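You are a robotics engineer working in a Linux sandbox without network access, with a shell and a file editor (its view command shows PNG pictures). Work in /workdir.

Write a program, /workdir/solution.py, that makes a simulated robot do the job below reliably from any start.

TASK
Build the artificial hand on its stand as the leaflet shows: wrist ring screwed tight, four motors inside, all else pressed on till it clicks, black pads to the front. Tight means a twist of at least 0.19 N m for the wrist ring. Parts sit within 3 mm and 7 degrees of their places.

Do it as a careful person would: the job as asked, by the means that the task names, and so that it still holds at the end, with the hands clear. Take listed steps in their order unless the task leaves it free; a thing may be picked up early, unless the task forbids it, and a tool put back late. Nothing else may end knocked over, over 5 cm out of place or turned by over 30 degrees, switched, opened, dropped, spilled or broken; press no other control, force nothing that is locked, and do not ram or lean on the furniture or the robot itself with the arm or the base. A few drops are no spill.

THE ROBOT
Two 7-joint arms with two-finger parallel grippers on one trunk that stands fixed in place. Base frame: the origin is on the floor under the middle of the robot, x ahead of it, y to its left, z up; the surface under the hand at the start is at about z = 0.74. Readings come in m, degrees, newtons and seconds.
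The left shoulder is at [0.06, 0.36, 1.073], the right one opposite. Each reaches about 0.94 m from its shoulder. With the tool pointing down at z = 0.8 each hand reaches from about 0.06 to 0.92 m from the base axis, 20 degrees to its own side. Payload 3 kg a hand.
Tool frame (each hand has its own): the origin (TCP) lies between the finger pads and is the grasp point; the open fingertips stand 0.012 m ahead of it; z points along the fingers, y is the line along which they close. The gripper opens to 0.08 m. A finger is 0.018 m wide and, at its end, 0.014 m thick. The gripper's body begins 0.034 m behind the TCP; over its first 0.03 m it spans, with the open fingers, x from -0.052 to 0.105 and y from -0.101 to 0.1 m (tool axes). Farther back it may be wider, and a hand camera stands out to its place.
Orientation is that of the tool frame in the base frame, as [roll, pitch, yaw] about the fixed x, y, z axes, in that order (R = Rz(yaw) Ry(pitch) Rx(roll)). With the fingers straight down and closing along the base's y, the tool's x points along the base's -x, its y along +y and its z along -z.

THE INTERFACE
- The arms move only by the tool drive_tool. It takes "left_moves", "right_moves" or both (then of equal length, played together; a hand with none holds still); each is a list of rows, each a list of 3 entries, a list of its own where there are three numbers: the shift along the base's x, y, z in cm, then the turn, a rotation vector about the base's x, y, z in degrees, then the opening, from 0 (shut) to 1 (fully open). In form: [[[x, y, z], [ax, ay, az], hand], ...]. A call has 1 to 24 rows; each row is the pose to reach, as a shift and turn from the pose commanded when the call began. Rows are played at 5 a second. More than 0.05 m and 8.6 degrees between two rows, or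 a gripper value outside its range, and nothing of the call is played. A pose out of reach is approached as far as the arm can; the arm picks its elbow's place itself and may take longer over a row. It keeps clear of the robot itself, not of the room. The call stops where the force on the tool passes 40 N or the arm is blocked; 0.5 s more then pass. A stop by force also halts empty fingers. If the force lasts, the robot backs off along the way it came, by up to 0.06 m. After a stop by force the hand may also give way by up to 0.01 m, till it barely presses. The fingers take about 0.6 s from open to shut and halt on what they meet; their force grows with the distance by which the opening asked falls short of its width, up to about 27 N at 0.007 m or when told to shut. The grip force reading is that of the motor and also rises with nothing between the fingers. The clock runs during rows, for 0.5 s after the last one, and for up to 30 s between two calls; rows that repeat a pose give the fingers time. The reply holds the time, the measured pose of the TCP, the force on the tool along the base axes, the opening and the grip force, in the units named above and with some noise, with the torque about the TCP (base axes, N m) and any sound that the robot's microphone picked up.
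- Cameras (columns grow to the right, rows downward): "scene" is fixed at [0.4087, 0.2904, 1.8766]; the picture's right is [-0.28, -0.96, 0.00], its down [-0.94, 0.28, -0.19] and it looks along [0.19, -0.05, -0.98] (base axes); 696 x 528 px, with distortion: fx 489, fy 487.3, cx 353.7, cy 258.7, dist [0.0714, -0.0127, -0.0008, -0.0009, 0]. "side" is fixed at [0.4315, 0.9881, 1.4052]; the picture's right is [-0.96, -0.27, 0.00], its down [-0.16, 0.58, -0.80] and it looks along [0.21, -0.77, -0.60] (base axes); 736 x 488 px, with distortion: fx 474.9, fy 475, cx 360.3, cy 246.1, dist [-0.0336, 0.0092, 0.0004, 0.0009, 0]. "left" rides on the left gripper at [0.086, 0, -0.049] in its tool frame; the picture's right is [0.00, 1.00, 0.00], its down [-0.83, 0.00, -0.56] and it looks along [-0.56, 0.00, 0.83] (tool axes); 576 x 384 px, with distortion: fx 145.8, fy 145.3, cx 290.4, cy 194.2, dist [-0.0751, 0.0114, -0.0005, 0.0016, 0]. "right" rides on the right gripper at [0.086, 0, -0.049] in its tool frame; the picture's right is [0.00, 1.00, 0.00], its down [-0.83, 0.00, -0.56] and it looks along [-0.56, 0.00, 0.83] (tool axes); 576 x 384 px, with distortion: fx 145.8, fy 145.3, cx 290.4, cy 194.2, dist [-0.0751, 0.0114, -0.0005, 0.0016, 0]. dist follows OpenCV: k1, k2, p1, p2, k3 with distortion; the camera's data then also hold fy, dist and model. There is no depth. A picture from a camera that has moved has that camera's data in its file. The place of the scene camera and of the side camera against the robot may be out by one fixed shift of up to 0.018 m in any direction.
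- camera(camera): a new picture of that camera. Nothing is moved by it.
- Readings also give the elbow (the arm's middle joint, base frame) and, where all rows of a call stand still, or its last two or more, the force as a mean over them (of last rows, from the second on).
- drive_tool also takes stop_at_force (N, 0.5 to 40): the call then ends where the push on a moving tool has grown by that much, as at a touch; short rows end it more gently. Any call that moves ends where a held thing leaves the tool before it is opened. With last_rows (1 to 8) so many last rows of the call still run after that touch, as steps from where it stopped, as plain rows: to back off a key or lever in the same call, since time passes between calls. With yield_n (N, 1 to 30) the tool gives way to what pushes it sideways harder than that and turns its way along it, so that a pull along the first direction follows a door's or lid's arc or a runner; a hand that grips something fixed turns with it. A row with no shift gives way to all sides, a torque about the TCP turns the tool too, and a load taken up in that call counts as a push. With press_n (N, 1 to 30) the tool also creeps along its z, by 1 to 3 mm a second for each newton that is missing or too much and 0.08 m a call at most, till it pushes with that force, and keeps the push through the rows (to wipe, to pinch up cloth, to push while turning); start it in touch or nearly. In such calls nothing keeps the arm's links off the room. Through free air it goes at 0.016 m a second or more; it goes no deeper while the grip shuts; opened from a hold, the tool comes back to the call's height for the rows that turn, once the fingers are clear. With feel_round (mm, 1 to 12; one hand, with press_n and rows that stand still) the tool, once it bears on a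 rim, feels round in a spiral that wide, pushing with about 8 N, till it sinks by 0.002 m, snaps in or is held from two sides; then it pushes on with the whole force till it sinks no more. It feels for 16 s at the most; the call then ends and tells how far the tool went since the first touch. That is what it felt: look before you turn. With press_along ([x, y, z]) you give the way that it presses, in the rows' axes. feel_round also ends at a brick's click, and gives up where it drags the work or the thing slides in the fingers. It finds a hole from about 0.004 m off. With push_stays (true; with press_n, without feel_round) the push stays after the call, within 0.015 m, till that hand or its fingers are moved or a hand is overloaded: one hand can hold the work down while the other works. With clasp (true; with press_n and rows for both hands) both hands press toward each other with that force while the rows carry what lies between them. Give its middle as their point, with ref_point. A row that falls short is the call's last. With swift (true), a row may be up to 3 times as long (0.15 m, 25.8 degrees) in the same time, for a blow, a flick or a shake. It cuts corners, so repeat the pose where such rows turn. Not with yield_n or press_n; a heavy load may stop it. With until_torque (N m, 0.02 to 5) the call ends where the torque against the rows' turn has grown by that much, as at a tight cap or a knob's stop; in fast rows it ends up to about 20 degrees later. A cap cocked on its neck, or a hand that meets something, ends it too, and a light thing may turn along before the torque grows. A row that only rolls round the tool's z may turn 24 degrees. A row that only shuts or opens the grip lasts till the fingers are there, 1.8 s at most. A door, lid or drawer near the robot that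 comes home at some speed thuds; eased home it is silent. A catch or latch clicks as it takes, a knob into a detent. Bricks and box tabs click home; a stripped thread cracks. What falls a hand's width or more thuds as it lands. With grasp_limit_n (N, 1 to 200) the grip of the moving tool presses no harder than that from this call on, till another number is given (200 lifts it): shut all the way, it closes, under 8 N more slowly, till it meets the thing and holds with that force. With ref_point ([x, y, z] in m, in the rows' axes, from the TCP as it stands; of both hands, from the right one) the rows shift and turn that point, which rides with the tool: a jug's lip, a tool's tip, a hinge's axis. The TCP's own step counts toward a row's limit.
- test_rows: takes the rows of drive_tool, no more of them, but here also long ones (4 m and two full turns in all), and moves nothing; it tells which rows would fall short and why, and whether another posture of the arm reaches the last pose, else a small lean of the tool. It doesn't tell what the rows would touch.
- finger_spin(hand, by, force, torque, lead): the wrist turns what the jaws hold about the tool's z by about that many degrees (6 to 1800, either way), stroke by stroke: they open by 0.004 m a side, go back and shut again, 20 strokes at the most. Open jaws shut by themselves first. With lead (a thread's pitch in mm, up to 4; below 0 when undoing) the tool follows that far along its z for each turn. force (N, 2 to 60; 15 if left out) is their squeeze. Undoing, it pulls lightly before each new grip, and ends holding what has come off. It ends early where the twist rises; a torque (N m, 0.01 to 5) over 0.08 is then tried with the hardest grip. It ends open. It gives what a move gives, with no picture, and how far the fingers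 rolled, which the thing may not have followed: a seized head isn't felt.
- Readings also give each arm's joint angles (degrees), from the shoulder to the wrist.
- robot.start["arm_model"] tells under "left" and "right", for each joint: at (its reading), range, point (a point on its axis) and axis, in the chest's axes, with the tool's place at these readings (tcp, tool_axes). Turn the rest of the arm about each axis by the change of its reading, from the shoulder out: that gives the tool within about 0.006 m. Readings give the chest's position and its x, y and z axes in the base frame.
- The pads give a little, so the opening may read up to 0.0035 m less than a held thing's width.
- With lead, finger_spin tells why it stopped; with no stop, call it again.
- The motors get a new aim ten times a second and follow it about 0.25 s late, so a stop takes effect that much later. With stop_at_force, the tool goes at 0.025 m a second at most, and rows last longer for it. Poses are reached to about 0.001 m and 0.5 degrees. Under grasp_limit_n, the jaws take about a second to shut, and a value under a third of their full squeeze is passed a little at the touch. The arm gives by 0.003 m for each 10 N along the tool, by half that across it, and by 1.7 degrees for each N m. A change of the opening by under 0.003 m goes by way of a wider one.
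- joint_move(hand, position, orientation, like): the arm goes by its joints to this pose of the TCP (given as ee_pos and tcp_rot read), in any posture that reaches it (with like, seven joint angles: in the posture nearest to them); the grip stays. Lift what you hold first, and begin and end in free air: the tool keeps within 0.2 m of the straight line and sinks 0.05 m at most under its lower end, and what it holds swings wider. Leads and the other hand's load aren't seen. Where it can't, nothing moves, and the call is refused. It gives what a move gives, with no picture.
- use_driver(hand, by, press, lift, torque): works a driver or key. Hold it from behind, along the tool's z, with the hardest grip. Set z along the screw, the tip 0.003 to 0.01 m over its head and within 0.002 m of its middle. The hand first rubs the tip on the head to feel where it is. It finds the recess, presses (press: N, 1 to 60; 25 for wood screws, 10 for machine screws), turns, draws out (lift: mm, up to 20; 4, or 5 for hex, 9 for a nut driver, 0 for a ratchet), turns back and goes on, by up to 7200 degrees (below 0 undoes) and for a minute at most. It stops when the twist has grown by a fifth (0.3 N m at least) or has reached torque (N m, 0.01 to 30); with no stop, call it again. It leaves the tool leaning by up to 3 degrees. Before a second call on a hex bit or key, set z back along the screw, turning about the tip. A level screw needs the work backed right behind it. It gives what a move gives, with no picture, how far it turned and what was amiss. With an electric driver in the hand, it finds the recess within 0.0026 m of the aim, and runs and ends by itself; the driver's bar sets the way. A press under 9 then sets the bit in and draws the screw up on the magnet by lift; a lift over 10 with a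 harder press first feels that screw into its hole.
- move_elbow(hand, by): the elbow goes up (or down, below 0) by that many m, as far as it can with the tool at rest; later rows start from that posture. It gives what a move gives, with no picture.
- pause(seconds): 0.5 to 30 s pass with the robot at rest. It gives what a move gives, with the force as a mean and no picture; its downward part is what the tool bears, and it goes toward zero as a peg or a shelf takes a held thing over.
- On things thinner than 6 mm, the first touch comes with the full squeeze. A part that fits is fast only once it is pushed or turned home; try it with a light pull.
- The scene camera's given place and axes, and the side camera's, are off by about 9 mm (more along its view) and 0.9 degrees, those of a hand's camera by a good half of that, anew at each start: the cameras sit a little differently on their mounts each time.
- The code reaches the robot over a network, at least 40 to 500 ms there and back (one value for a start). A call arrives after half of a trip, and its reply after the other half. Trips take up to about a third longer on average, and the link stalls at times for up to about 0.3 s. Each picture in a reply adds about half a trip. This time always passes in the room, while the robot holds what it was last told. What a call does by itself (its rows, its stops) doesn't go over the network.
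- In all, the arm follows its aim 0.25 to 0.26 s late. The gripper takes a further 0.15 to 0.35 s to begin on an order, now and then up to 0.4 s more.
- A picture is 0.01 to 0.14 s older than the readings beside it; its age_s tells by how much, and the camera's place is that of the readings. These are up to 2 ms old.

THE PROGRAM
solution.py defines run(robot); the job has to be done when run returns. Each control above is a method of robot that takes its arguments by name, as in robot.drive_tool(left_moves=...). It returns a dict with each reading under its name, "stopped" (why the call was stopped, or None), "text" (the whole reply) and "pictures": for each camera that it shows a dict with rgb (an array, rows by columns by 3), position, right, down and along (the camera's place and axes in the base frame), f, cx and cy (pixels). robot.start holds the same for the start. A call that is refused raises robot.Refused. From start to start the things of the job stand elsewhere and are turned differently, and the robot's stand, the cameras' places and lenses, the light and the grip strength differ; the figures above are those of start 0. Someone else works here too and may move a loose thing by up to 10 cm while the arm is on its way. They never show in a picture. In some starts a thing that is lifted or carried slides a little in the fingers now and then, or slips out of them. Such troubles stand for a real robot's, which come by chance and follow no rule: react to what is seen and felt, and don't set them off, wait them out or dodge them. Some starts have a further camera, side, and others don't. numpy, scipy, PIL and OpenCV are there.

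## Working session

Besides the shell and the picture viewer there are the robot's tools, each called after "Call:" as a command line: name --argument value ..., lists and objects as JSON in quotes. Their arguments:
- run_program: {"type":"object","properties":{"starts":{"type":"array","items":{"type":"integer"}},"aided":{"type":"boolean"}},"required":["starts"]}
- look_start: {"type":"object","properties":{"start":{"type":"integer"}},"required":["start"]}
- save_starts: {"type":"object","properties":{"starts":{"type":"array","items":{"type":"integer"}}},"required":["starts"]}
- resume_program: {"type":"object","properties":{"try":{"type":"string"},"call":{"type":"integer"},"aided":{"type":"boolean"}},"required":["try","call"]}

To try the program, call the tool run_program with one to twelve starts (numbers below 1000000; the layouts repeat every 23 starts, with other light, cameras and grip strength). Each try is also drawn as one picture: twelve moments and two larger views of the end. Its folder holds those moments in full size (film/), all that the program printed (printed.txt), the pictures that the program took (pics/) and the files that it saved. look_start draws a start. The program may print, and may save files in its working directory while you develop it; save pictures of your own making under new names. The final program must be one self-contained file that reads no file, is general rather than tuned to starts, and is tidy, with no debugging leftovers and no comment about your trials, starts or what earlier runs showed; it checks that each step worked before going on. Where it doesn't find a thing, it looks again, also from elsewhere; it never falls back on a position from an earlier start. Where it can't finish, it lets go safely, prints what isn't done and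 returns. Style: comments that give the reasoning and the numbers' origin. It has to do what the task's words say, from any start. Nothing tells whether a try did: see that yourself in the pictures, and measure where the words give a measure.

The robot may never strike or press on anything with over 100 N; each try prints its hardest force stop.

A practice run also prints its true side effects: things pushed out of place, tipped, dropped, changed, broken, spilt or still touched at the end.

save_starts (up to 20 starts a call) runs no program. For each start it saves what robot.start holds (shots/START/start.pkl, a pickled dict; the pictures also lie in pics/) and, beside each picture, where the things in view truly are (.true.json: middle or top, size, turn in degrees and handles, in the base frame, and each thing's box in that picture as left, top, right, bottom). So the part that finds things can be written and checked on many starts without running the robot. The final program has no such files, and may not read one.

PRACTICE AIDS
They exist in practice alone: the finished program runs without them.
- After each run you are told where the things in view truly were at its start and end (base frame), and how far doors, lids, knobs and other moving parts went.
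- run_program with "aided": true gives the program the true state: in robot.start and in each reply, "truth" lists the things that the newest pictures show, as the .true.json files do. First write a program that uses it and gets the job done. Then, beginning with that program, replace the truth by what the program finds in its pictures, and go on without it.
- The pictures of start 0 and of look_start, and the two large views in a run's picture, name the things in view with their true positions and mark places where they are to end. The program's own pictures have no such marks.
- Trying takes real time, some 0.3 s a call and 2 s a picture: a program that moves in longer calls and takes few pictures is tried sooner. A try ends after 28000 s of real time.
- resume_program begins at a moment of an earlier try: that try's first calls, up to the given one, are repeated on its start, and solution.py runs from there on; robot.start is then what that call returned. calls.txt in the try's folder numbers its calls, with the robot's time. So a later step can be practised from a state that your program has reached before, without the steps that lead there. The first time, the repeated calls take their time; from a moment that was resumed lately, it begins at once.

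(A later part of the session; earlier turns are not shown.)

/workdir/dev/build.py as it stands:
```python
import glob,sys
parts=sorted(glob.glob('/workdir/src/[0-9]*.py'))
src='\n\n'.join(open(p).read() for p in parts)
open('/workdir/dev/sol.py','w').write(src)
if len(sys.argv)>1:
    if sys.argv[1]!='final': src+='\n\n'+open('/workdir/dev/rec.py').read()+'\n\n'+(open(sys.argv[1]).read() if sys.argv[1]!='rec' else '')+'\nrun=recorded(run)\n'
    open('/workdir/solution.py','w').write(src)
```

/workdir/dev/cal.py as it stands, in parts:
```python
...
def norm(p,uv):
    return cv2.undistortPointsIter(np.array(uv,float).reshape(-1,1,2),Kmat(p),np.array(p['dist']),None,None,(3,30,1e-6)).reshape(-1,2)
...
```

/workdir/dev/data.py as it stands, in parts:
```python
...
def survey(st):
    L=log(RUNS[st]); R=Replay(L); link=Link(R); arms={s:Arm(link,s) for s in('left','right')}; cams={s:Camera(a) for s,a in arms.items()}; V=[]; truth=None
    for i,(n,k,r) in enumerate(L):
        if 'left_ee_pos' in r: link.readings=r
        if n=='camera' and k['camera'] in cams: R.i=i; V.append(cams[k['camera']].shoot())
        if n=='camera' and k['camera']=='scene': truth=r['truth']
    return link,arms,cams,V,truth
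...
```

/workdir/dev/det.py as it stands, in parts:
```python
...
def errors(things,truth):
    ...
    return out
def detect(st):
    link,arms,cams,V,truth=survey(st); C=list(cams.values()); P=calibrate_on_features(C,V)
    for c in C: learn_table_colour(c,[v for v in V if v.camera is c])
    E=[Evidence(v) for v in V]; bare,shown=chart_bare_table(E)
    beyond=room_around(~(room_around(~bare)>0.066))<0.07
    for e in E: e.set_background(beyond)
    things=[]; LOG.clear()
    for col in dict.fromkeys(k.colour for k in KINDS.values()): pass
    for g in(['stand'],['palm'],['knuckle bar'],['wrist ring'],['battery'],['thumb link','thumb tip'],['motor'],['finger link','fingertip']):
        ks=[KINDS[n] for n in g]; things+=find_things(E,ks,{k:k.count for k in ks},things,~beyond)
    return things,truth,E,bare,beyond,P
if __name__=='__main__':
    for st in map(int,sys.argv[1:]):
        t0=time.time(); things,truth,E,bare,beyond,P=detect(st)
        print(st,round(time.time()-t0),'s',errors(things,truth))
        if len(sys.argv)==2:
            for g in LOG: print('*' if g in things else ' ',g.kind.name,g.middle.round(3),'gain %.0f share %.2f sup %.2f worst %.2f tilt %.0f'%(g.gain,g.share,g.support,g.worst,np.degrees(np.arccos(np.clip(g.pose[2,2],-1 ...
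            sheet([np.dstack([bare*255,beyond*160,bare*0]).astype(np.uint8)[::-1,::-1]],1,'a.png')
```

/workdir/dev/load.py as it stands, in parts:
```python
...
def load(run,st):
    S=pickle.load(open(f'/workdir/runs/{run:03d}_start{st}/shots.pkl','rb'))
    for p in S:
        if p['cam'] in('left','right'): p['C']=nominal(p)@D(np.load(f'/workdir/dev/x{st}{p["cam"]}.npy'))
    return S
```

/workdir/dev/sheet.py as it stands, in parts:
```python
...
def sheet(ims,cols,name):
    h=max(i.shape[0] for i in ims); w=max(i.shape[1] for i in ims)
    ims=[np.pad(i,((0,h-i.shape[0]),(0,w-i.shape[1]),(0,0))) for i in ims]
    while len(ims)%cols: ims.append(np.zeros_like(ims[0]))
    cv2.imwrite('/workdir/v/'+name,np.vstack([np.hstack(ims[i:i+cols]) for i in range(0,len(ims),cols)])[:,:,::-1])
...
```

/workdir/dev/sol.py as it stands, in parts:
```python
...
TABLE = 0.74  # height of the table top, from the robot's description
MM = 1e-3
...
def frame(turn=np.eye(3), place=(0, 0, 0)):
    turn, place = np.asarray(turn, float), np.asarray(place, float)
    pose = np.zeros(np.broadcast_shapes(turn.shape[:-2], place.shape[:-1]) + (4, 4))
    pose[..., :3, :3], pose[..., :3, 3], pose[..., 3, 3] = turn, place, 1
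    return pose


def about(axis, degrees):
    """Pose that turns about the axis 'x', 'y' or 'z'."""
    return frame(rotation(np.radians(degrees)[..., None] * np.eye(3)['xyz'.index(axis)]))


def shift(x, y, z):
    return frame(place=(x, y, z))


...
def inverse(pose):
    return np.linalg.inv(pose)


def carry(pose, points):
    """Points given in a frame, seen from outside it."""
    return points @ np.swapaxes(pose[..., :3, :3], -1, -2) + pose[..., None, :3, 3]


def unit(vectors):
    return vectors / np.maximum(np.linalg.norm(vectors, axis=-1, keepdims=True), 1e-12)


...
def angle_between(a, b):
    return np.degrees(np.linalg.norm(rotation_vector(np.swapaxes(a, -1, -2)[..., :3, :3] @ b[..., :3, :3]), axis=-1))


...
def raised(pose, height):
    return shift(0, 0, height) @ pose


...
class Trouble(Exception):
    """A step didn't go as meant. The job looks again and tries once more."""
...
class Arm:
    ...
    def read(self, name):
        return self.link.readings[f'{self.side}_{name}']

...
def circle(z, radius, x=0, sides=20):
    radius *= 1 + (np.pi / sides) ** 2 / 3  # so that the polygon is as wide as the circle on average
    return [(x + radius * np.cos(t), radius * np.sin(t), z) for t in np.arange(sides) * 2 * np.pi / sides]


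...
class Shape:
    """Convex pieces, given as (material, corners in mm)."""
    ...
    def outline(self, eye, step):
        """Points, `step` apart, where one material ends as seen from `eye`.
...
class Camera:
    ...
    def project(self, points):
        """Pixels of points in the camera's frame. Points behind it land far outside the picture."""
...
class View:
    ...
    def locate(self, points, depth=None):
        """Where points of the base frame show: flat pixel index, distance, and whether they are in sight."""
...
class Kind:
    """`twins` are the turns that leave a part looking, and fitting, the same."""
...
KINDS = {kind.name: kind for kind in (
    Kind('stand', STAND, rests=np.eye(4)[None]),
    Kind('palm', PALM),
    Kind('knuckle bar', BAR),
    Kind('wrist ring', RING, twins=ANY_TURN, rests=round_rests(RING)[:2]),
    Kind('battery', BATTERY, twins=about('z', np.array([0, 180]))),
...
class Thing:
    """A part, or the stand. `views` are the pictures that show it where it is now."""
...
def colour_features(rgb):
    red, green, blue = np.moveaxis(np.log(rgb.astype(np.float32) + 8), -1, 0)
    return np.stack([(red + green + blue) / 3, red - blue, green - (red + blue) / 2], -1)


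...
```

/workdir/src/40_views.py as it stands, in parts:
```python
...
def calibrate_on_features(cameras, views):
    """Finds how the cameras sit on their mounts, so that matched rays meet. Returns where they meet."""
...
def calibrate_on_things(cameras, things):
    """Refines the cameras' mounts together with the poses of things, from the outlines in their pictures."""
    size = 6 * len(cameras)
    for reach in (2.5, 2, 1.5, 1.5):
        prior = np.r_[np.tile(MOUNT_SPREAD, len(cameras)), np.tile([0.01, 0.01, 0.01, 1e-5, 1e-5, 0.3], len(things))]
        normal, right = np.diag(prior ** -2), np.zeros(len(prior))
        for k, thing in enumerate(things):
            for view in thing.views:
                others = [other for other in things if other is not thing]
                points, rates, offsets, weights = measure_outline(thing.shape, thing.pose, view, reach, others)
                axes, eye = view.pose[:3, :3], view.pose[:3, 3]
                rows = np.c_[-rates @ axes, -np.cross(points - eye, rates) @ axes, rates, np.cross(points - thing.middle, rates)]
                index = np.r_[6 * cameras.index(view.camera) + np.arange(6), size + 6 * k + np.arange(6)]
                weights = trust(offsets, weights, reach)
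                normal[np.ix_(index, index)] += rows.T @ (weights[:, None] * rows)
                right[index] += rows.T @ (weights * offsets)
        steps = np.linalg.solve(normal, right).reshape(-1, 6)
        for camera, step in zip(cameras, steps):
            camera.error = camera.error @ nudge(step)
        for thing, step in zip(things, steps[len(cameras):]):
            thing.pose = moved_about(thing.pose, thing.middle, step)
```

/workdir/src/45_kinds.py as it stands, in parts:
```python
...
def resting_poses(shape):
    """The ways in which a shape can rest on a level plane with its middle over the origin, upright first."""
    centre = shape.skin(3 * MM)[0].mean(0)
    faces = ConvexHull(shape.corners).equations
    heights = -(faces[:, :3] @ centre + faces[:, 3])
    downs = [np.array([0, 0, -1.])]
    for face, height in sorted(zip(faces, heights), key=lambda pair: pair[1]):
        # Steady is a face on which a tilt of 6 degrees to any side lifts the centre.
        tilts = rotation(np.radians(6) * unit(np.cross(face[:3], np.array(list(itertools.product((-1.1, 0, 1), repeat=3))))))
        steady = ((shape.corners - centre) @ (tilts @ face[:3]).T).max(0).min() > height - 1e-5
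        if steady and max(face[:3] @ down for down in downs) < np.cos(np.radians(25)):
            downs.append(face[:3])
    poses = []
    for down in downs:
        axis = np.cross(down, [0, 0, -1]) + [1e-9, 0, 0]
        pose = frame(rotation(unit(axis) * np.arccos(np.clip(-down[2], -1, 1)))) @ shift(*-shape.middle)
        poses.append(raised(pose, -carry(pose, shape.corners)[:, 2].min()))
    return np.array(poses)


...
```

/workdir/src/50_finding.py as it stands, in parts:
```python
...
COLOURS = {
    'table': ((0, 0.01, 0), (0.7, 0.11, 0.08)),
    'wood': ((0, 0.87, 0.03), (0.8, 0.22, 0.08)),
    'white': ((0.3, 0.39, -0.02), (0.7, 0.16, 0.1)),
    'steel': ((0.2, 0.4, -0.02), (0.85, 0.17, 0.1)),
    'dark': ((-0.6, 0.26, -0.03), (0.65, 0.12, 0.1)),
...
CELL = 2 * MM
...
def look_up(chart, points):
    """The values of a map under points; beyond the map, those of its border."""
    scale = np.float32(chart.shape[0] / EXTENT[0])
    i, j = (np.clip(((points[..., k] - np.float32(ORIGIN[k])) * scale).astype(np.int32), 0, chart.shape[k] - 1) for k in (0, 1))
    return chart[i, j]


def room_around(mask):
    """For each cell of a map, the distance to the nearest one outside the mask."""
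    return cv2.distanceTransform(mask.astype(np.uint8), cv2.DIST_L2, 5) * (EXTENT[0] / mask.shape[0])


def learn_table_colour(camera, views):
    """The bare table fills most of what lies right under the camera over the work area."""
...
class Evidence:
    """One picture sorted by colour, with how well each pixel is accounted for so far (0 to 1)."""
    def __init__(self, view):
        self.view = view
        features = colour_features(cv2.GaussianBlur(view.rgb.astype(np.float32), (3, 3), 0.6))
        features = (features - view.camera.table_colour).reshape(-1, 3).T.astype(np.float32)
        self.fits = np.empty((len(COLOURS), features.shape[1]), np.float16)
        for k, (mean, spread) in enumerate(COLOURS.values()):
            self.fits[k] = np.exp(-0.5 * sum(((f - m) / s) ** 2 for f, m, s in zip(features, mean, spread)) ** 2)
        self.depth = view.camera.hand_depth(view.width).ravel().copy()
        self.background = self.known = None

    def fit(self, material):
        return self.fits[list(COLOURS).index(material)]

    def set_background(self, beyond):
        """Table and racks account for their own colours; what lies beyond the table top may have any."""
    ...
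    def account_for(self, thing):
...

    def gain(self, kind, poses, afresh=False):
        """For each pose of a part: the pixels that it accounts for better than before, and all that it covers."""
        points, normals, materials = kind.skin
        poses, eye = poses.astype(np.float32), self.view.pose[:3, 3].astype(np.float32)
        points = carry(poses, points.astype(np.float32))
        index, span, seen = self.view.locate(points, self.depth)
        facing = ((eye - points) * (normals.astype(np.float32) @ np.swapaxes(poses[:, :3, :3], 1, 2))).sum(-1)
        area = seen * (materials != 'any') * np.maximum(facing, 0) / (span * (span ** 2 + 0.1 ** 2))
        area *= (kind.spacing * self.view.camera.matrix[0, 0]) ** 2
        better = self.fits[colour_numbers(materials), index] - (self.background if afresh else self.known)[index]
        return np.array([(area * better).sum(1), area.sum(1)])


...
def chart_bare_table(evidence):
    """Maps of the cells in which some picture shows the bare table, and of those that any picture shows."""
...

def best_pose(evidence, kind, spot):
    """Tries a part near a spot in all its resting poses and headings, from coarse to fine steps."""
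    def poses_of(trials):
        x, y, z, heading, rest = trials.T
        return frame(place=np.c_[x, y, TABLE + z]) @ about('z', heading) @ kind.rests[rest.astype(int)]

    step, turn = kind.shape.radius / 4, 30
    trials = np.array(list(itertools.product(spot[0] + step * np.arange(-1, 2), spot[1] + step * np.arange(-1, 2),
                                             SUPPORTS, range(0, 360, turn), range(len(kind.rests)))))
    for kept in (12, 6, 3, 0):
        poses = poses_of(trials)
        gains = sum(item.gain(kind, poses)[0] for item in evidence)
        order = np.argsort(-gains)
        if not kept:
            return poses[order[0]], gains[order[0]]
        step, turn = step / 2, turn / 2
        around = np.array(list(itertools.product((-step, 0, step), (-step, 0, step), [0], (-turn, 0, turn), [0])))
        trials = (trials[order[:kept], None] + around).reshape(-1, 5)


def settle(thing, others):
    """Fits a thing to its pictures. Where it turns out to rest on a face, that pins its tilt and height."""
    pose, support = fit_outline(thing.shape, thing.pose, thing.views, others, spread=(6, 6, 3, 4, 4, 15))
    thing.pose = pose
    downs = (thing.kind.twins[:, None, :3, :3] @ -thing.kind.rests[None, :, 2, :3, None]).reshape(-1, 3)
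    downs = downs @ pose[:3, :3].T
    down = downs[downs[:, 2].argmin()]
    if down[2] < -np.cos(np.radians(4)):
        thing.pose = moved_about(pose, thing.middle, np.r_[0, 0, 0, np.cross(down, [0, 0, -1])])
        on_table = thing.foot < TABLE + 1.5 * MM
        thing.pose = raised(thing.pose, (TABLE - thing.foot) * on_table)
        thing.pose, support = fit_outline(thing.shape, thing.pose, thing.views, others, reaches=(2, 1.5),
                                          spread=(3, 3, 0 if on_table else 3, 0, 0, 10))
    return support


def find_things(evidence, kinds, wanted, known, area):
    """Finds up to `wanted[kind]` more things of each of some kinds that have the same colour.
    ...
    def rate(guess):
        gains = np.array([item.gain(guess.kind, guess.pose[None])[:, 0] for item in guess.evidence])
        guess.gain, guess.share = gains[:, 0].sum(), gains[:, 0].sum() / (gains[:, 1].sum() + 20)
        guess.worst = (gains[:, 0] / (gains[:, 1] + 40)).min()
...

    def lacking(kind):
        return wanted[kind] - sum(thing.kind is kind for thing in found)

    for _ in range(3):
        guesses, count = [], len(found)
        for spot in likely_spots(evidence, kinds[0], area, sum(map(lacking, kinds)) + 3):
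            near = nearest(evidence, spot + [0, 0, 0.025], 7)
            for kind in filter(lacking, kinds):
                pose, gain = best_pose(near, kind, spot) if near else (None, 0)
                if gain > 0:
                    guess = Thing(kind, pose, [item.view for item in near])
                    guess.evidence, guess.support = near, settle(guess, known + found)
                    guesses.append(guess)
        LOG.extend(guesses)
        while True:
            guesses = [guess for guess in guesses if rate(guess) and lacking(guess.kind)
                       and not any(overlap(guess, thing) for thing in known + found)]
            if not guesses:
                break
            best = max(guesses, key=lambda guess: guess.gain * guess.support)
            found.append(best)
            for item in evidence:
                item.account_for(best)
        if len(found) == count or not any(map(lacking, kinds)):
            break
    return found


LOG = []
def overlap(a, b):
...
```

```bash
cd /workdir/src && python - <<'E'
s=open('45_kinds.py').read()
s=s.replace("a tilt of 6 degrees","a tilt of 9 degrees").replace("np.radians(6) * unit","np.radians(9) * unit")
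open('45_kinds.py','w').write(s)
s=open('50_finding.py').read()
a=s.index('def best_pose'); b=s.index('def settle')
s=s[:a]+'''def best_poses(evidence, kind, spot):
    """Tries a part near a spot in all its resting poses and headings, from coarse to fine steps.

    Gives the best pose, and the best in another way of resting if that comes close.
    """
    def poses_of(trials):
        x, y, heading, support, rest = trials.T
        return frame(place=np.c_[x, y, TABLE + support]) @ about('z', heading) @ kind.rests[rest.astype(int)]

    def ranked(trials, thinning):
        poses = poses_of(trials)
        gains = sum(item.gain(kind, poses, thinning)[0] for item in evidence)
        return trials[np.argsort(-gains)], -np.sort(-gains)

    def refined(trials):
        for level, kept in ((2, 5), (4, 2), (8, 1)):
            around = np.array(list(itertools.product(*[(-1, 0, 1)] * 3, [0], [0]))) * [step, step, turn, 0, 0] / level
            trials, gains = ranked((trials[:kept, None] + around).reshape(-1, 5), 2 if level == 2 else 1)
        return gains[0], poses_of(trials[:1])[0]

    step, turn = kind.shape.radius / 4, 30
    steps = step * np.array([(i, j) for i in range(-2, 3) for j in range(-2, 3) if i * i + j * j <= 5])
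    trials = np.array([(*(spot[:2] + aside), heading, support, rest) for aside in steps for heading in range(0, 360, turn)
                       for support in SUPPORTS for rest in range(len(kind.rests))])
    trials, gains = ranked(ranked(trials, 8)[0][:300], 2)
    if gains[0] <= 0:
        return []
    ways = list(dict.fromkeys(map(tuple, trials[:, 3:])))
    ways = ways[:3] + [way for way in ways[3:] if way[1] == 0]  # standing upright is always tried
    results = sorted((refined(trials[(trials[:, 3:] == way).all(1)]) for way in ways), key=lambda result: -result[0])
    return [pose for gain, pose in results[:2] if gain > 0.85 * results[0][0]]


'''+s[b:]
s=s.replace('''    def gain(self, kind, poses, afresh=False):''','''    def gain(self, kind, poses, thinning=1, afresh=False):''')
s=s.replace("points, normals, materials = kind.skin\n","points, normals, materials = (column[::thinning] for column in kind.skin)\n")
s=s.replace("area *= (kind.spacing","area *= thinning * (kind.spacing")
s=s.replace('''                pose, gain = best_pose(near, kind, spot) if near else (None, 0)
                if gain > 0:
''','''                for pose in best_poses(near, kind, spot) if near else ():
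''')
s=s.replace("            found.append(best)\n","            found.append(best)\n            guesses.remove(best)\n")
s=s.replace("guesses = [guess for guess in guesses if rate(guess) and lacking(guess.kind)\n                       and not any(overlap(guess, thing) for thing in known + found)]","guesses = [guess for guess in guesses if lacking(guess.kind)\n                       and not any(overlap(guess, thing) for thing in known + found) and rate(guess)]")
s=s.replace("        LOG.extend(guesses)\n","        LOG.extend(guesses); [rate(g) for g in guesses]\n")
open('50_finding.py','w').write(s)
E
cd ../dev; python build.py; sed -i 's/<0.07$/<0.074/' det.py; python det.py 0
```

```text
0 17 s ['motor [0.748, 0.421, 0.759] d[-81.9 224.8  -2. ] yaw0 tilt0/0', 'motor [0.743, 0.375, 0.759] d[-76.9 270.8  -2. ] yaw0 tilt0/0', 'motor [0.739, 0.33, 0.759] d[-72.9 315.8  -2. ] yaw0 tilt0/0', 'fingertip [0.923, -0.207, 0.762] d[-102.    76.2    0. ] yaw-144 tilt0/0', 'COUNT motor']
  stand [0.76  0.11  0.777] gain 11366 share 0.52 sup 0.61 worst 0.43 tilt 0
  stand [0.76  0.11  0.787] gain 10148 share 0.45 sup 0.37 worst 0.38 tilt 0
* stand [0.76  0.11  0.777] gain 12390 share 0.54 sup 0.72 worst 0.45 tilt 0
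  stand [0.741 0.171 0.787] gain 3732 share 0.20 sup 0.15 worst -0.02 tilt 0
  stand [0.995 0.11  0.787] gain 1272 share 0.12 sup 0.25 worst 0.09 tilt 0
  stand [1.002 0.095 0.777] gain 1224 share 0.12 sup 0.21 worst 0.10 tilt 0
* palm [0.726 0.207 0.777] gain 5036 share 0.33 sup 0.73 worst 0.18 tilt 0
  palm [0.993 0.121 0.767] gain 381 share 0.05 sup 0.29 worst -0.00 tilt 90
* knuckle bar [0.875 0.088 0.758] gain 2676 share 0.42 sup 0.56 worst 0.31 tilt 0
  wrist ring [0.591 0.129 0.75 ] gain 1493 share 0.53 sup 0.68 worst 0.29 tilt 0
* wrist ring [0.591 0.129 0.75 ] gain 1513 share 0.54 sup 0.67 worst 0.29 tilt 0
* battery [0.646 0.042 0.763] gain 742 share 0.25 sup 0.88 worst 0.18 tilt 0
  thumb link [ 0.545 -0.164  0.762] gain 242 share 0.18 sup 0.38 worst -0.01 tilt 0
* thumb tip [ 0.546 -0.165  0.759] gain 442 share 0.38 sup 0.81 worst 0.03 tilt 6
* thumb link [0.843 0.352 0.762] gain 424 share 0.25 sup 0.82 worst 0.12 tilt 0
  thumb tip [0.844 0.351 0.755] gain 347 share 0.23 sup 0.48 worst 0.11 tilt 169
  motor [0.74  0.33  0.757] gain 76 share 0.10 sup 0.43 worst -0.13 tilt 0
  motor [0.748 0.422 0.757] gain 24 share 0.03 sup 0.44 worst -0.15 tilt 0
  motor [0.744 0.376 0.757] gain 71 share 0.09 sup 0.45 worst -0.16 tilt 0
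* motor [0.666 0.646 0.757] gain 99 share 0.17 sup 0.58 worst 0.05 tilt 0
  motor [ 0.552 -0.164  0.746] gain 24 share 0.07 sup 0.19 worst -0.04 tilt 90
  motor [ 0.55  -0.158  0.746] gain 17 share 0.05 sup 0.22 worst -0.06 tilt 90
  motor [0.74  0.33  0.757] gain 76 share 0.10 sup 0.43 worst -0.13 tilt 0
  motor [0.748 0.422 0.757] gain 24 share 0.03 sup 0.44 worst -0.15 tilt 0
  motor [0.744 0.376 0.757] gain 71 share 0.09 sup 0.45 worst -0.16 tilt 0
  motor [ 0.552 -0.164  0.746] gain 24 share 0.07 sup 0.19 worst -0.04 tilt 90
  motor [ 0.55  -0.158  0.746] gain 17 share 0.05 sup 0.22 worst -0.06 tilt 90
* finger link [0.681 0.325 0.765] gain 801 share 0.43 sup 0.67 worst 0.29 tilt 0
  fingertip [0.681 0.326 0.762] gain 700 share 0.39 sup 0.56 worst 0.25 tilt 6
  finger link [0.79  0.016 0.763] gain 740 share 0.38 sup 0.46 worst 0.20 tilt 4
* fingertip [0.79  0.016 0.762] gain 808 share 0.42 sup 0.68 worst 0.25 tilt 0
* finger link [0.6   0.53  0.774] gain 931 share 0.48 sup 0.78 worst 0.22 tilt 0
  finger link [0.6   0.53  0.765] gain 865 share 0.45 sup 0.61 worst 0.16 tilt 180
  fingertip [0.6   0.53  0.773] gain 778 share 0.43 sup 0.62 worst 0.25 tilt 6
  finger link [ 0.694 -0.333  0.762] gain 473 share 0.31 sup 0.41 worst 0.02 tilt 174
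  finger link [ 0.695 -0.334  0.764] gain 407 share 0.28 sup 0.45 worst -0.10 tilt 5
* fingertip [ 0.695 -0.333  0.762] gain 581 share 0.40 sup 0.72 worst 0.14 tilt 0
  finger link [ 0.821 -0.131  0.765] gain 394 share 0.22 sup 0.35 worst 0.01 tilt 0
* fingertip [ 0.821 -0.131  0.762] gain 557 share 0.35 sup 0.69 worst 0.13 tilt 0
* finger link [0.559 0.586 0.765] gain 471 share 0.46 sup 0.75 worst 0.30 tilt 0
  fingertip [0.559 0.585 0.763] gain 378 share 0.42 sup 0.58 worst 0.19 tilt 4
  finger link [0.953 0.109 0.75 ] gain 551 share 0.37 sup 0.38 worst 0.23 tilt 90
  finger link [0.953 0.099 0.751] gain 521 share 0.34 sup 0.38 worst 0.21 tilt 90
* fingertip [0.952 0.108 0.749] gain 554 share 0.38 sup 0.39 worst 0.22 tilt 82
  fingertip [0.953 0.102 0.749] gain 525 share 0.36 sup 0.30 worst 0.23 tilt 90
* finger link [0.554 0.416 0.765] gain 417 share 0.46 sup 0.70 worst 0.20 tilt 0
  fingertip [0.552 0.416 0.762] gain 303 share 0.37 sup 0.36 worst 0.15 tilt 0
  fingertip [0.552 0.418 0.77 ] gain 302 share 0.36 sup 0.47 worst 0.26 tilt 6
  finger link [ 0.924 -0.206  0.764] gain 208 share 0.17 sup 0.47 worst 0.03 tilt 5
  fingertip [ 0.923 -0.206  0.762] gain 311 share 0.28 sup 0.68 worst 0.10 tilt 0
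  finger link [ 0.943 -0.029  0.752] gain 328 share 0.23 sup 0.39 worst 0.11 tilt 90
  finger link [ 0.945 -0.044  0.765] gain 313 share 0.25 sup 0.31 worst 0.07 tilt 0
  fingertip [ 0.948 -0.044  0.763] gain 407 share 0.31 sup 0.39 worst 0.12 tilt 4
  fingertip [ 0.945 -0.03   0.749] gain 365 share 0.27 sup 0.33 worst 0.16 tilt 90
  finger link [0.968 0.342 0.75 ] gain 285 share 0.25 sup 0.38 worst 0.11 tilt 90
  finger link [0.973 0.35  0.76 ] gain 269 share 0.24 sup 0.23 worst 0.10 tilt 90
  fingertip [0.968 0.343 0.749] gain 288 share 0.27 sup 0.38 worst 0.11 tilt 82
  fingertip [0.973 0.355 0.762] gain 291 share 0.29 sup 0.26 worst 0.09 tilt 0
```

```bash
cd /workdir/dev; cat > t.py <<'E'
from data import *
C=pickle.load(open('cal.pkl','rb')); rng=np.random.default_rng(0); ims=[]
for st,c in C.items():
    P=c['P']; Q=P[(P[:,2]>0.77)&(np.abs(P[:,1]-0.15)<0.6)&(P[:,0]<1.25)&(P[:,0]>0.5)]
    best=None
    for _ in range(500):
        a,b,d=Q[rng.choice(len(Q),3,replace=False)]; n=unit(np.cross(b-a,d-a)); n*=np.sign(n[2])
        if not 0.2<n[2]<0.8: continue
        i=np.abs((Q-a)@n)<0.004
        if best is None or i.sum()>best.sum(): best=i
    I=Q[best]; m=I.mean(0); n=np.linalg.svd(I-m)[2][2]; n*=np.sign(n[2]); u=unit(np.cross([0,0,1],n)); s=(I-m)@u
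    f=m+np.r_[unit(n[:2]),0]*(m[2]-TABLE)*n[2]/np.hypot(*n[:2])
    print(st,len(Q),len(I),'n',n.round(3),'foot',f[:2].round(3),'lat',s.min().round(3),s.max().round(3),'w',np.ptp(s).round(3),'z',I[:,2].min().round(3),I[:,2].max().round(3))
E
python t.py
```

```text
0 456 394 n [-0.859  0.057  0.509] foot [0.938 0.066] lat -0.252 0.107 w 0.358 z 0.77 0.854
1 134 115 n [-0.857  0.065  0.512] foot [0.948 0.096] lat -0.18 0.233 w 0.413 z 0.77 0.847
2 165 138 n [-0.861 -0.015  0.508] foot [0.944 0.115] lat -0.253 0.137 w 0.391 z 0.77 0.852
3 438 402 n [-0.867 -0.055  0.496] foot [0.916 0.023] lat -0.299 0.162 w 0.461 z 0.77 0.852
4 153 94 n [-0.84  -0.212  0.5  ] foot [0.954 0.186] lat -0.157 0.191 w 0.348 z 0.77 0.838
5 175 137 n [-0.865 -0.023  0.501] foot [0.954 0.207] lat -0.263 0.118 w 0.381 z 0.77 0.842
6 191 153 n [-0.859  0.084  0.506] foot [0.985 0.055] lat -0.227 0.128 w 0.356 z 0.77 0.838
7 187 153 n [-0.85  -0.129  0.51 ] foot [0.962 0.191] lat -0.205 0.148 w 0.352 z 0.77 0.84
8 611 574 n [-0.865  0.015  0.501] foot [0.864 0.055] lat -0.246 0.145 w 0.391 z 0.77 0.866
9 457 424 n [-0.855  0.16   0.493] foot [0.872 0.078] lat -0.23 0.14 w 0.37 z 0.77 0.86
10 141 114 n [-0.819 -0.25   0.516] foot [0.959 0.184] lat -0.16 0.194 w 0.354 z 0.77 0.83
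11 285 242 n [-0.861  0.081  0.503] foot [0.96 0.06] lat -0.248 0.092 w 0.34 z 0.77 0.853
12 328 288 n [-0.86   0.015  0.511] foot [0.937 0.077] lat -0.265 0.092 w 0.358 z 0.77 0.833
```

```bash
cd /workdir/src && python - <<'E'
s=open('50_finding.py').read()
s=s.replace("        self.depth = view.camera.hand_depth","        mirror = list(COLOURS).index('mirror')  # a motor's can also takes on the colours around it\n        self.fits[mirror] = np.maximum(self.fits[mirror], np.maximum(self.fit('table'), self.fit('wood')))\n        self.depth = view.camera.hand_depth")
s=s.replace("key=lambda guess: guess.gain * guess.support","key=lambda guess: guess.share * guess.support")
open('50_finding.py','w').write(s)
E
cat > 55_scene.py <<'E'
def find_leaflet(points, bare):
    """The leaflet is the one tall thing: a leaning plane full of features, over a strip that hides the table."""
    points = points[(points[:, 2] > TABLE + 0.03) & (look_up(room_around(~bare), points) < 0.12)]
    best, random = [], np.random.default_rng(0)
    for _ in range(600 * (len(points) >= 3)):
        a, b, c = random.choice(points, 3, replace=False)
        normal = unit(np.cross(b - a, c - a))
        on_plane = points[np.abs((points - a) @ normal) < 4 * MM]
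        if 0.25 < abs(normal[2]) < 0.75 and len(on_plane) > len(best):
            best = on_plane
    if len(best) < 20:
        raise Trouble('the leaflet was not found')
    middle = np.median(best, 0)
    normal = np.linalg.svd(best - best.mean(0))[2][2]
    normal *= np.sign(normal[2])
    lean = normal[2] / np.hypot(*normal[:2])  # how far it goes back for each metre of height
    pose = shift(*best.mean(0)[:2], TABLE) @ about('z', np.degrees(np.arctan2(-normal[1], -normal[0])))
    pose = pose @ shift(-lean * (best[:, 2].mean() - TABLE), 0, 0)
    along = carry(inverse(pose), middle[None])[0, 1] + np.arange(0, 0.45, CELL)[:, None] * [-1, 1]
    ends = [line[np.argmax(look_up(bare, carry(pose, np.c_[0 * line + 0.012, line, 0 * line])) | (line == line[-1]))]
            for line in along.T]
    height = 300  # mm; its top is out of the hand cameras' sight, and the scene camera shows it lower
    corners = [(x, y / MM + np.sign(y) * 4, z) for y in ends for x, z in ((-3, 0), (lean * height - 3, height), (250, 0))]
    return Thing(Kind('leaflet', Shape([('any', corners)]), rests=np.eye(4)[None]), pose)


class Scene:
    """What is known of the table: its map, the things on it, and the part in the hand."""

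    def __init__(self):
        self.things = []
        self.beyond = self.bare = self.floor = None

    def of_kind(self, name):
        return [thing for thing in self.things if thing.kind.name == name]

    @property
    def loose(self):
        return [thing for thing in self.things if thing.kind.name not in ('stand', 'leaflet') and not thing.built]

    def others(self, thing):
        return [other for other in self.things if other is not thing]

    def missing(self):
        return {kind: kind.count - len(self.of_kind(name)) for name, kind in KINDS.items() if len(self.of_kind(name)) < kind.count}

    def evidence(self, views):
        items = [Evidence(view) for view in views]
        for item in items:
            item.set_background(self.beyond)
            for thing in self.things:
                item.account_for(thing)
        return items

    def take_stock(self, cameras, views):
        """Calibrates the cameras, maps the table and finds the things, all from one round of pictures."""
        points = calibrate_on_features(cameras, views)
        for camera in cameras:
            learn_table_colour(camera, [view for view in views if view.camera is camera])
        bare = chart_bare_table([Evidence(view) for view in views])[0]
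        # Where a disc wider than the stand fits without showing the table, there is floor or furniture.
        self.beyond = room_around(room_around(~bare) <= 0.066) < 0.07
        self.things = [find_leaflet(points, bare)]
        evidence = self.search(views)
        calibrate_on_things(cameras, self.things[1:])
        for thing in self.things[1:]:
            settle(thing, self.others(thing))
        self.chart_floor(evidence)

    def chart_floor(self, evidence):
        """Maps the low clutter. Racks are 12 mm high, and their pegs 21 mm."""
        bare, shown = chart_bare_table(evidence)
        bare = bare[tuple(ndimage.distance_transform_edt(~shown, return_distances=False, return_indices=True))]
        self.bare = room_around(room_around(~bare) <= 6 * MM) > 6 * MM  # thinner marks are shadows
        labels = ndimage.label(self.bare)[0]
        table = cv2.convexHull(np.argwhere(labels == np.bincount(labels[labels > 0]).argmax())[:, ::-1].astype(np.int32))
        top = cv2.fillConvexPoly(np.zeros(bare.shape, np.uint8), table, 1).astype(bool)
        self.bare &= top
        clutter = ~self.bare & (room_around(top) > 8 * MM)
        self.floor = (TABLE + 12 * MM * clutter + 9 * MM * (room_around(clutter) > 15 * MM)).astype(np.float32)

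    def search(self, views):
        """Looks in fresh pictures for whatever is missing; large things first, as they could hold small ones."""
        evidence = self.evidence(views)
        for _, kinds in itertools.groupby(KINDS.values(), lambda kind: kind.colour):
            wanted = {kind: self.missing().get(kind, 0) for kind in kinds}
            if any(wanted.values()):
                self.things += find_things(evidence, list(wanted), wanted, self.things, ~self.beyond)
        self.drop_moved(evidence)
        return evidence

    def drop_moved(self, evidence):
        """Forgets the loose parts in whose place a picture shows something else, and returns them."""
        moved = []
        for thing in self.loose:
            gains = np.array([item.gain(thing.kind, thing.pose[None], afresh=True)[:, 0] for item in evidence])
            thing.check = (gains[:, 0] / (gains[:, 1] + 40)).min()
            if thing.check < -0.3:
                self.things.remove(thing)
                moved.append(thing)
        return moved
E
python - <<'E'
s=open('40_views.py').read()
s=s.replace("np.tile([0.01, 0.01, 0.01, 1e-5, 1e-5, 0.3], len(things))]","np.ravel(spreads)]")
s=s.replace("    size = 6 * len(cameras)\n","    size = 6 * len(cameras)\n    # What stands on the table keeps its height, which fixes the cameras' height too.\n    spreads = [[0.01, 0.01, 0.01 if thing.foot > TABLE + 3 * MM else 1e-5, 1e-5, 1e-5, 0.3] for thing in things]\n    for thing in things:\n        thing.pose = raised(thing.pose, (TABLE - thing.foot) * (thing.foot <= TABLE + 3 * MM))\n")
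open('40_views.py','w').write(s)
E
cd ../dev; python build.py; python - <<'E'
s=open('det.py').read()
a=s.index('def detect'); b=s.index("if __name__")
s=s[:a]+'''def detect(st):
    link,arms,cams,V,truth=survey(st); sc=Scene(); LOG.clear(); sc.take_stock(list(cams.values()),V)
    out=dict(err=[c.error for c in cams.values()],col=[c.table_colour for c in cams.values()],things=[(t.kind.name,t.pose,[V.index(v) for v in t.views]) for t in sc.things[1:]],leaf=(sc.things[0].shape.pieces[0]/MM,sc.things[0].pose),maps=(sc.beyond,sc.bare,sc.floor))
    pickle.dump(out,open(f'/workdir/dev/cache/{st}.pkl','wb'))
    return sc,truth
def cached(st):
    link,arms,cams,V,truth=survey(st); c=pickle.load(open(f'/workdir/dev/cache/{st}.pkl','rb')); sc=Scene()
    for cam,e,col in zip(cams.values(),c['err'],c['col']): cam.error=e; cam.table_colour=col
    sc.things=[Thing(Kind('leaflet',Shape([('any',c['leaf'][0])]),rests=np.eye(4)[None]),c['leaf'][1])]+[Thing(KINDS[n],P,[V[i] for i in vi]) for n,P,vi in c['things']]
    sc.beyond,sc.bare,sc.floor=c['maps']
    return link,arms,cams,V,sc
if __name__=='__main__':
    for st in map(int,sys.argv[1:]):
        t0=time.time(); sc,truth=detect(st); T=sc.things[1:]
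        rej=[g for g in LOG if g not in T and not any(np.linalg.norm(g.middle-t.middle)<0.03 for t in T)]
        marg=min([(t.share*t.support/max([1e-3]+[g.share*g.support for g in LOG if np.linalg.norm(g.middle-t.middle)<0.015 and (g.kind is not t.kind or (len(t.kind.twins)==1 and angle_between(g.pose,t.pose)>20))]),t.kind.name) for t in T])
        w=min(T,key=lambda t:t.share*t.support); r=max(rej,key=lambda t:t.share*t.support) if rej else w
        print(st,round(time.time()-t0),'s weakest',w.kind.name,'%.2f %.2f'%(w.share,w.support),'best false',r.kind.name,'%.2f %.2f'%(r.share,r.support),'margin %.2f %s'%marg,'check %.2f'%min(t.check for t in sc.loose),'leaf %.3f'%np.ptp(sc.things[0].shape.corners[:,1]),errors(T,truth),flush=True)
        if len(sys.argv)==2:
            for g in LOG: print('*' if g in T else ' ',g.kind.name,g.middle.round(3),'gain %.0f share %.2f sup %.2f worst %.2f tilt %.0f'%(g.gain,g.share,g.support,g.worst,np.degrees(np.arccos(np.clip(g.pose[2,2],-1,1)))))
'''
open('det.py','w').write(s)
E
mkdir -p cache; export OMP_NUM_THREADS=1 OPENBLAS_NUM_THREADS=1; python det.py 0 1 2 3 4 5 6 > /tmp/a.txt 2>&1 & python det.py 7 8 9 10 11 12 > /tmp/b.txt 2>&1; wait; cat /tmp/a.txt /tmp/b.txt
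```

```text
0 23 s weakest motor 0.14 0.43 best false stand 0.20 0.15 margin 1.21 stand check -0.11 leaf 0.432 []
1 25 s weakest motor 0.15 0.67 best false fingertip 0.22 0.30 margin 0.68 finger link check -0.16 leaf 0.434 ['MISSING palm', 'fingertip [0.787, -0.186, 0.762] d[ 66.4 100.9   0. ] yaw-161 tilt0/0', 'finger link [0.663, 0.333, 0.75] d[-24.5 -18.   15. ] yaw137 tilt0/90', 'COUNT palm']
2 23 s weakest motor 0.13 0.42 best false fingertip 0.25 0.23 margin 1.09 finger link check -0.12 leaf 0.436 ['motor [0.713, 0.642, 0.757] d[  26.1 -189.5    2. ] yaw0 tilt0/0', 'motor [0.736, 0.406, 0.759] d[ -2.8 -45.4  -2. ] yaw0 tilt0/0', 'COUNT motor']
3 24 s weakest motor 0.14 0.36 best false fingertip 0.25 0.29 margin 1.41 finger link check -0.11 leaf 0.434 ['motor [0.766, 0.574, 0.759] d[ -0.8 -45.9  -0.1] yaw0 tilt0/0', 'motor [0.765, 0.482, 0.759] d[ 0.2 46.1 -0.1] yaw0 tilt0/0', 'COUNT motor']
4 24 s weakest fingertip 0.14 0.33 best false motor 0.21 0.24 margin 1.02 fingertip check -0.21 leaf 0.424 ['motor [0.764, 0.408, 0.759] d[ -2.2 -46.2  -2. ] yaw0 tilt0/0', 'knuckle bar [0.787, -0.297, 0.758] d[ 6.9 -4.7  0.4] yaw2 tilt0/0', 'finger link [0.544, 0.582, 0.765] d[78.9 34.2  0. ] yaw39 tilt0/0', 'fingertip [0.726, -0.13, 0.762] d[67.8 67.5  0. ] yaw-37 tilt0/0', 'MISSING thumb link', 'COUNT battery', 'COUNT thumb link', 'COUNT motor', 'COUNT finger link']
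5 21 s weakest motor 0.14 0.32 best false fingertip 0.19 0.25 margin 1.01 thumb link check -0.05 leaf 0.436 ['motor [0.881, 0.604, 0.757] d[-120.4  -81.2    1.7] yaw0 tilt0/0', 'motor [0.76, 0.431, 0.759] d[ 0.4 45.8  0.2] yaw0 tilt0/0', 'finger link [0.55, 0.409, 0.765] d[ 2.2 -0.4  0. ] yaw179 tilt0/0', 'COUNT motor']
6 22 s weakest motor 0.12 0.46 best false motor 0.19 0.10 margin 1.28 thumb link check -0.08 leaf 0.434 ['knuckle bar [0.683, 0.01, 0.758] d[ 2.6 -0.1  0.4] yaw-179 tilt0/0']
7 24 s weakest motor 0.17 0.48 best false stand 0.22 0.17 margin 1.15 finger link check -0.08 leaf 0.432 []
8 22 s weakest motor 0.13 0.53 best false knuckle bar 0.02 0.18 margin 1.28 thumb link check -0.12 leaf 0.432 ['motor [0.717, 0.42, 0.759] d[ 0.8 -0.4 -0.3] yaw0 tilt4/0']
9 23 s weakest motor 0.15 0.57 best false fingertip 0.08 0.39 margin 1.31 finger link check -0.25 leaf 0.432 []
10 23 s weakest motor 0.13 0.53 best false finger link 0.06 0.68 margin 1.22 finger link check -0.16 leaf 0.432 ['finger link [0.725, 0.11, 0.777] d[-58.1  77.  -12. ] yaw-52 tilt0/0', 'COUNT finger link']
11 23 s weakest motor 0.15 0.47 best false finger link 0.07 0.33 margin 1.29 finger link check -0.06 leaf 0.434 []
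12 22 s weakest motor 0.16 0.31 best false fingertip 0.29 0.19 margin 1.12 finger link check -0.10 leaf 0.434 ['motor [0.789, 0.611, 0.759] d[  3.  -91.9   0.2] yaw0 tilt0/0', 'motor [0.791, 0.565, 0.759] d[  1.  -45.9   0.2] yaw0 tilt0/0', 'COUNT motor']
```

```bash
cd /workdir/dev; cat >> data.py <<'E'
def overlay(view,items,centre=None,size=200,radius=None,dots=True):
    "items: (shape,pose)"
    sh,P=items[0] if items else (None,None); c=carry(P,sh.middle[None])[0] if centre is None else np.array(centre); r=radius or sh.radius*1.25
    eye=view.pose[:3,3]; z=unit(c-eye); x=unit(np.cross(z,[0,0,1.]) if abs(z[2])<0.995 else -view.pose[:3,0]); y=np.cross(z,x); g=np.linspace(-r,r,size)
    X=c+g[None,:,None]*x+g[:,None,None]*y; uv=view.camera.project(carry(inverse(view.pose),X)).astype(np.float32)
    im=cv2.remap(view.rgb,uv[...,0],uv[...,1],cv2.INTER_CUBIC); im=np.clip(255*(im/255.)**0.7,0,255).astype(np.uint8)
    for sh,P in items if dots else ():
        pts=carry(P,sh.outline(carry(inverse(P),eye[None])[0],r/22)[0]); d=pts-eye; q=eye+d*(np.linalg.norm(c-eye)/(d@z))[:,None]-c
        for u,v in zip((q@x/r+1)*(size-1)/2,(q@y/r+1)*(size-1)/2): cv2.circle(im,(int(u*8),int(v*8)),5,(0,255,0),-1,cv2.LINE_AA,3)
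    return im
E
cat > t.py <<'E'
from det import *
D={}; ims=[]
for st in (0,6,7,8,9,11,3):
    link,arms,cams,V,sc=cached(st)
    for t in sc.things[1:]:
        for v in t.views[:3]:
            F=(colour_features(cv2.GaussianBlur(v.rgb.astype(np.float32),(3,3),0.6))-v.camera.table_colour).reshape(-1,3)
            p,n,m=t.kind.skin; p=carry(t.pose,p); i,sp,ok=v.locate(p); ok&=(unit(v.pose[:3,3]-p)*(n@t.pose[:3,:3].T)).sum(1)>0.6
            for mm in set(m): D.setdefault((t.kind.name,str(mm)),[]).append(F[i[ok&(m==mm)]])
    if st in(0,8,11):
        for n in('motor','thumb tip','battery','thumb link'):
            t=sc.of_kind(n)[-1]; ims+=[overlay(v,[(t.shape,t.pose)],size=180) for v in t.views[:2]]
for k,x in D.items():
    x=np.vstack(x); print(k,len(x),np.percentile(x,[10,50,90],axis=0).T.round(2).tolist())
sheet(ims,8,'a.png')
E
python t.py
```

```text
('stand', 'steel') 4234 [[-0.29, 0.06, 0.33], [0.36, 0.45, 0.48], [-0.03, -0.02, -0.01]]
('stand', 'black') 198 [[-0.76, -0.29, 0.09], [0.32, 0.37, 0.98], [-0.04, -0.02, 0.15]]
('palm', 'steel') 24 [[-0.62, 0.19, 0.57], [0.31, 0.39, 0.44], [-0.03, -0.02, -0.01]]
('palm', 'black') 463 [[-1.78, -0.92, 0.21], [0.26, 0.37, 0.46], [-0.05, -0.02, 0.0]]
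('palm', 'white') 958 [[-0.09, 0.34, 0.63], [0.33, 0.38, 0.43], [-0.02, -0.01, -0.01]]
('palm', 'dark') 131 [[-1.09, -0.49, 0.24], [0.09, 0.26, 0.4], [-0.05, -0.03, -0.01]]
('knuckle bar', 'steel') 117 [[-0.56, 0.13, 0.56], [0.3, 0.39, 0.43], [-0.03, -0.02, -0.01]]
('knuckle bar', 'black') 71 [[-1.33, -0.94, -0.47], [0.06, 0.22, 0.3], [-0.05, -0.02, -0.0]]
('knuckle bar', 'dark') 1085 [[-0.9, -0.45, -0.03], [0.22, 0.26, 0.36], [-0.04, -0.03, -0.02]]
('wrist ring', 'any') 1218 [[-1.85, -1.32, -0.54], [-1.27, -0.6, 0.06], [-0.13, -0.02, 0.02]]
('wrist ring', 'blue') 1579 [[-0.7, -0.43, 0.18], [-1.03, -0.93, -0.72], [-0.02, 0.02, 0.04]]
('battery', 'black') 69 [[-1.14, -0.74, -0.0], [0.26, 0.81, 1.57], [-0.11, -0.05, 0.03]]
('battery', 'orange') 614 [[-0.64, -0.07, 0.15], [1.09, 1.53, 1.72], [-0.08, 0.01, 0.07]]
('thumb tip', 'yellow') 680 [[-0.39, 0.0, 0.31], [1.25, 1.47, 1.6], [0.28, 0.37, 0.42]]
('thumb tip', 'black') 40 [[-0.6, -0.19, 0.15], [0.83, 1.2, 1.37], [0.14, 0.27, 0.33]]
('thumb link', 'steel') 85 [[-0.42, 0.04, 0.31], [0.41, 0.55, 1.1], [-0.01, 0.01, 0.19]]
('thumb link', 'yellow') 684 [[-0.39, -0.11, 0.21], [0.89, 1.41, 1.58], [0.14, 0.34, 0.42]]
('thumb link', 'black') 8 [[-1.29, -0.83, -0.07], [0.81, 1.16, 1.29], [0.15, 0.23, 0.27]]
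('motor', 'gold') 1427 [[-0.74, -0.3, 0.1], [1.03, 1.5, 1.92], [0.13, 0.29, 0.41]]
('motor', 'mirror') 666 [[-0.68, -0.38, 0.0], [0.03, 0.85, 0.97], [-0.0, 0.02, 0.05]]
('finger link', 'steel') 406 [[-0.18, 0.09, 0.44], [0.28, 0.38, 0.45], [-0.03, -0.02, -0.01]]
('finger link', 'black') 291 [[-1.35, -0.74, 0.11], [0.28, 0.36, 0.45], [-0.04, -0.02, -0.01]]
('finger link', 'white') 1989 [[-0.17, 0.2, 0.6], [0.32, 0.37, 0.42], [-0.03, -0.02, -0.01]]
('fingertip', 'black') 213 [[-0.71, -0.14, 0.38], [0.2, 0.31, 0.4], [-0.03, -0.02, -0.01]]
('fingertip', 'white') 2214 [[-0.09, 0.32, 0.68], [0.3, 0.36, 0.41], [-0.02, -0.02, -0.01]]
```

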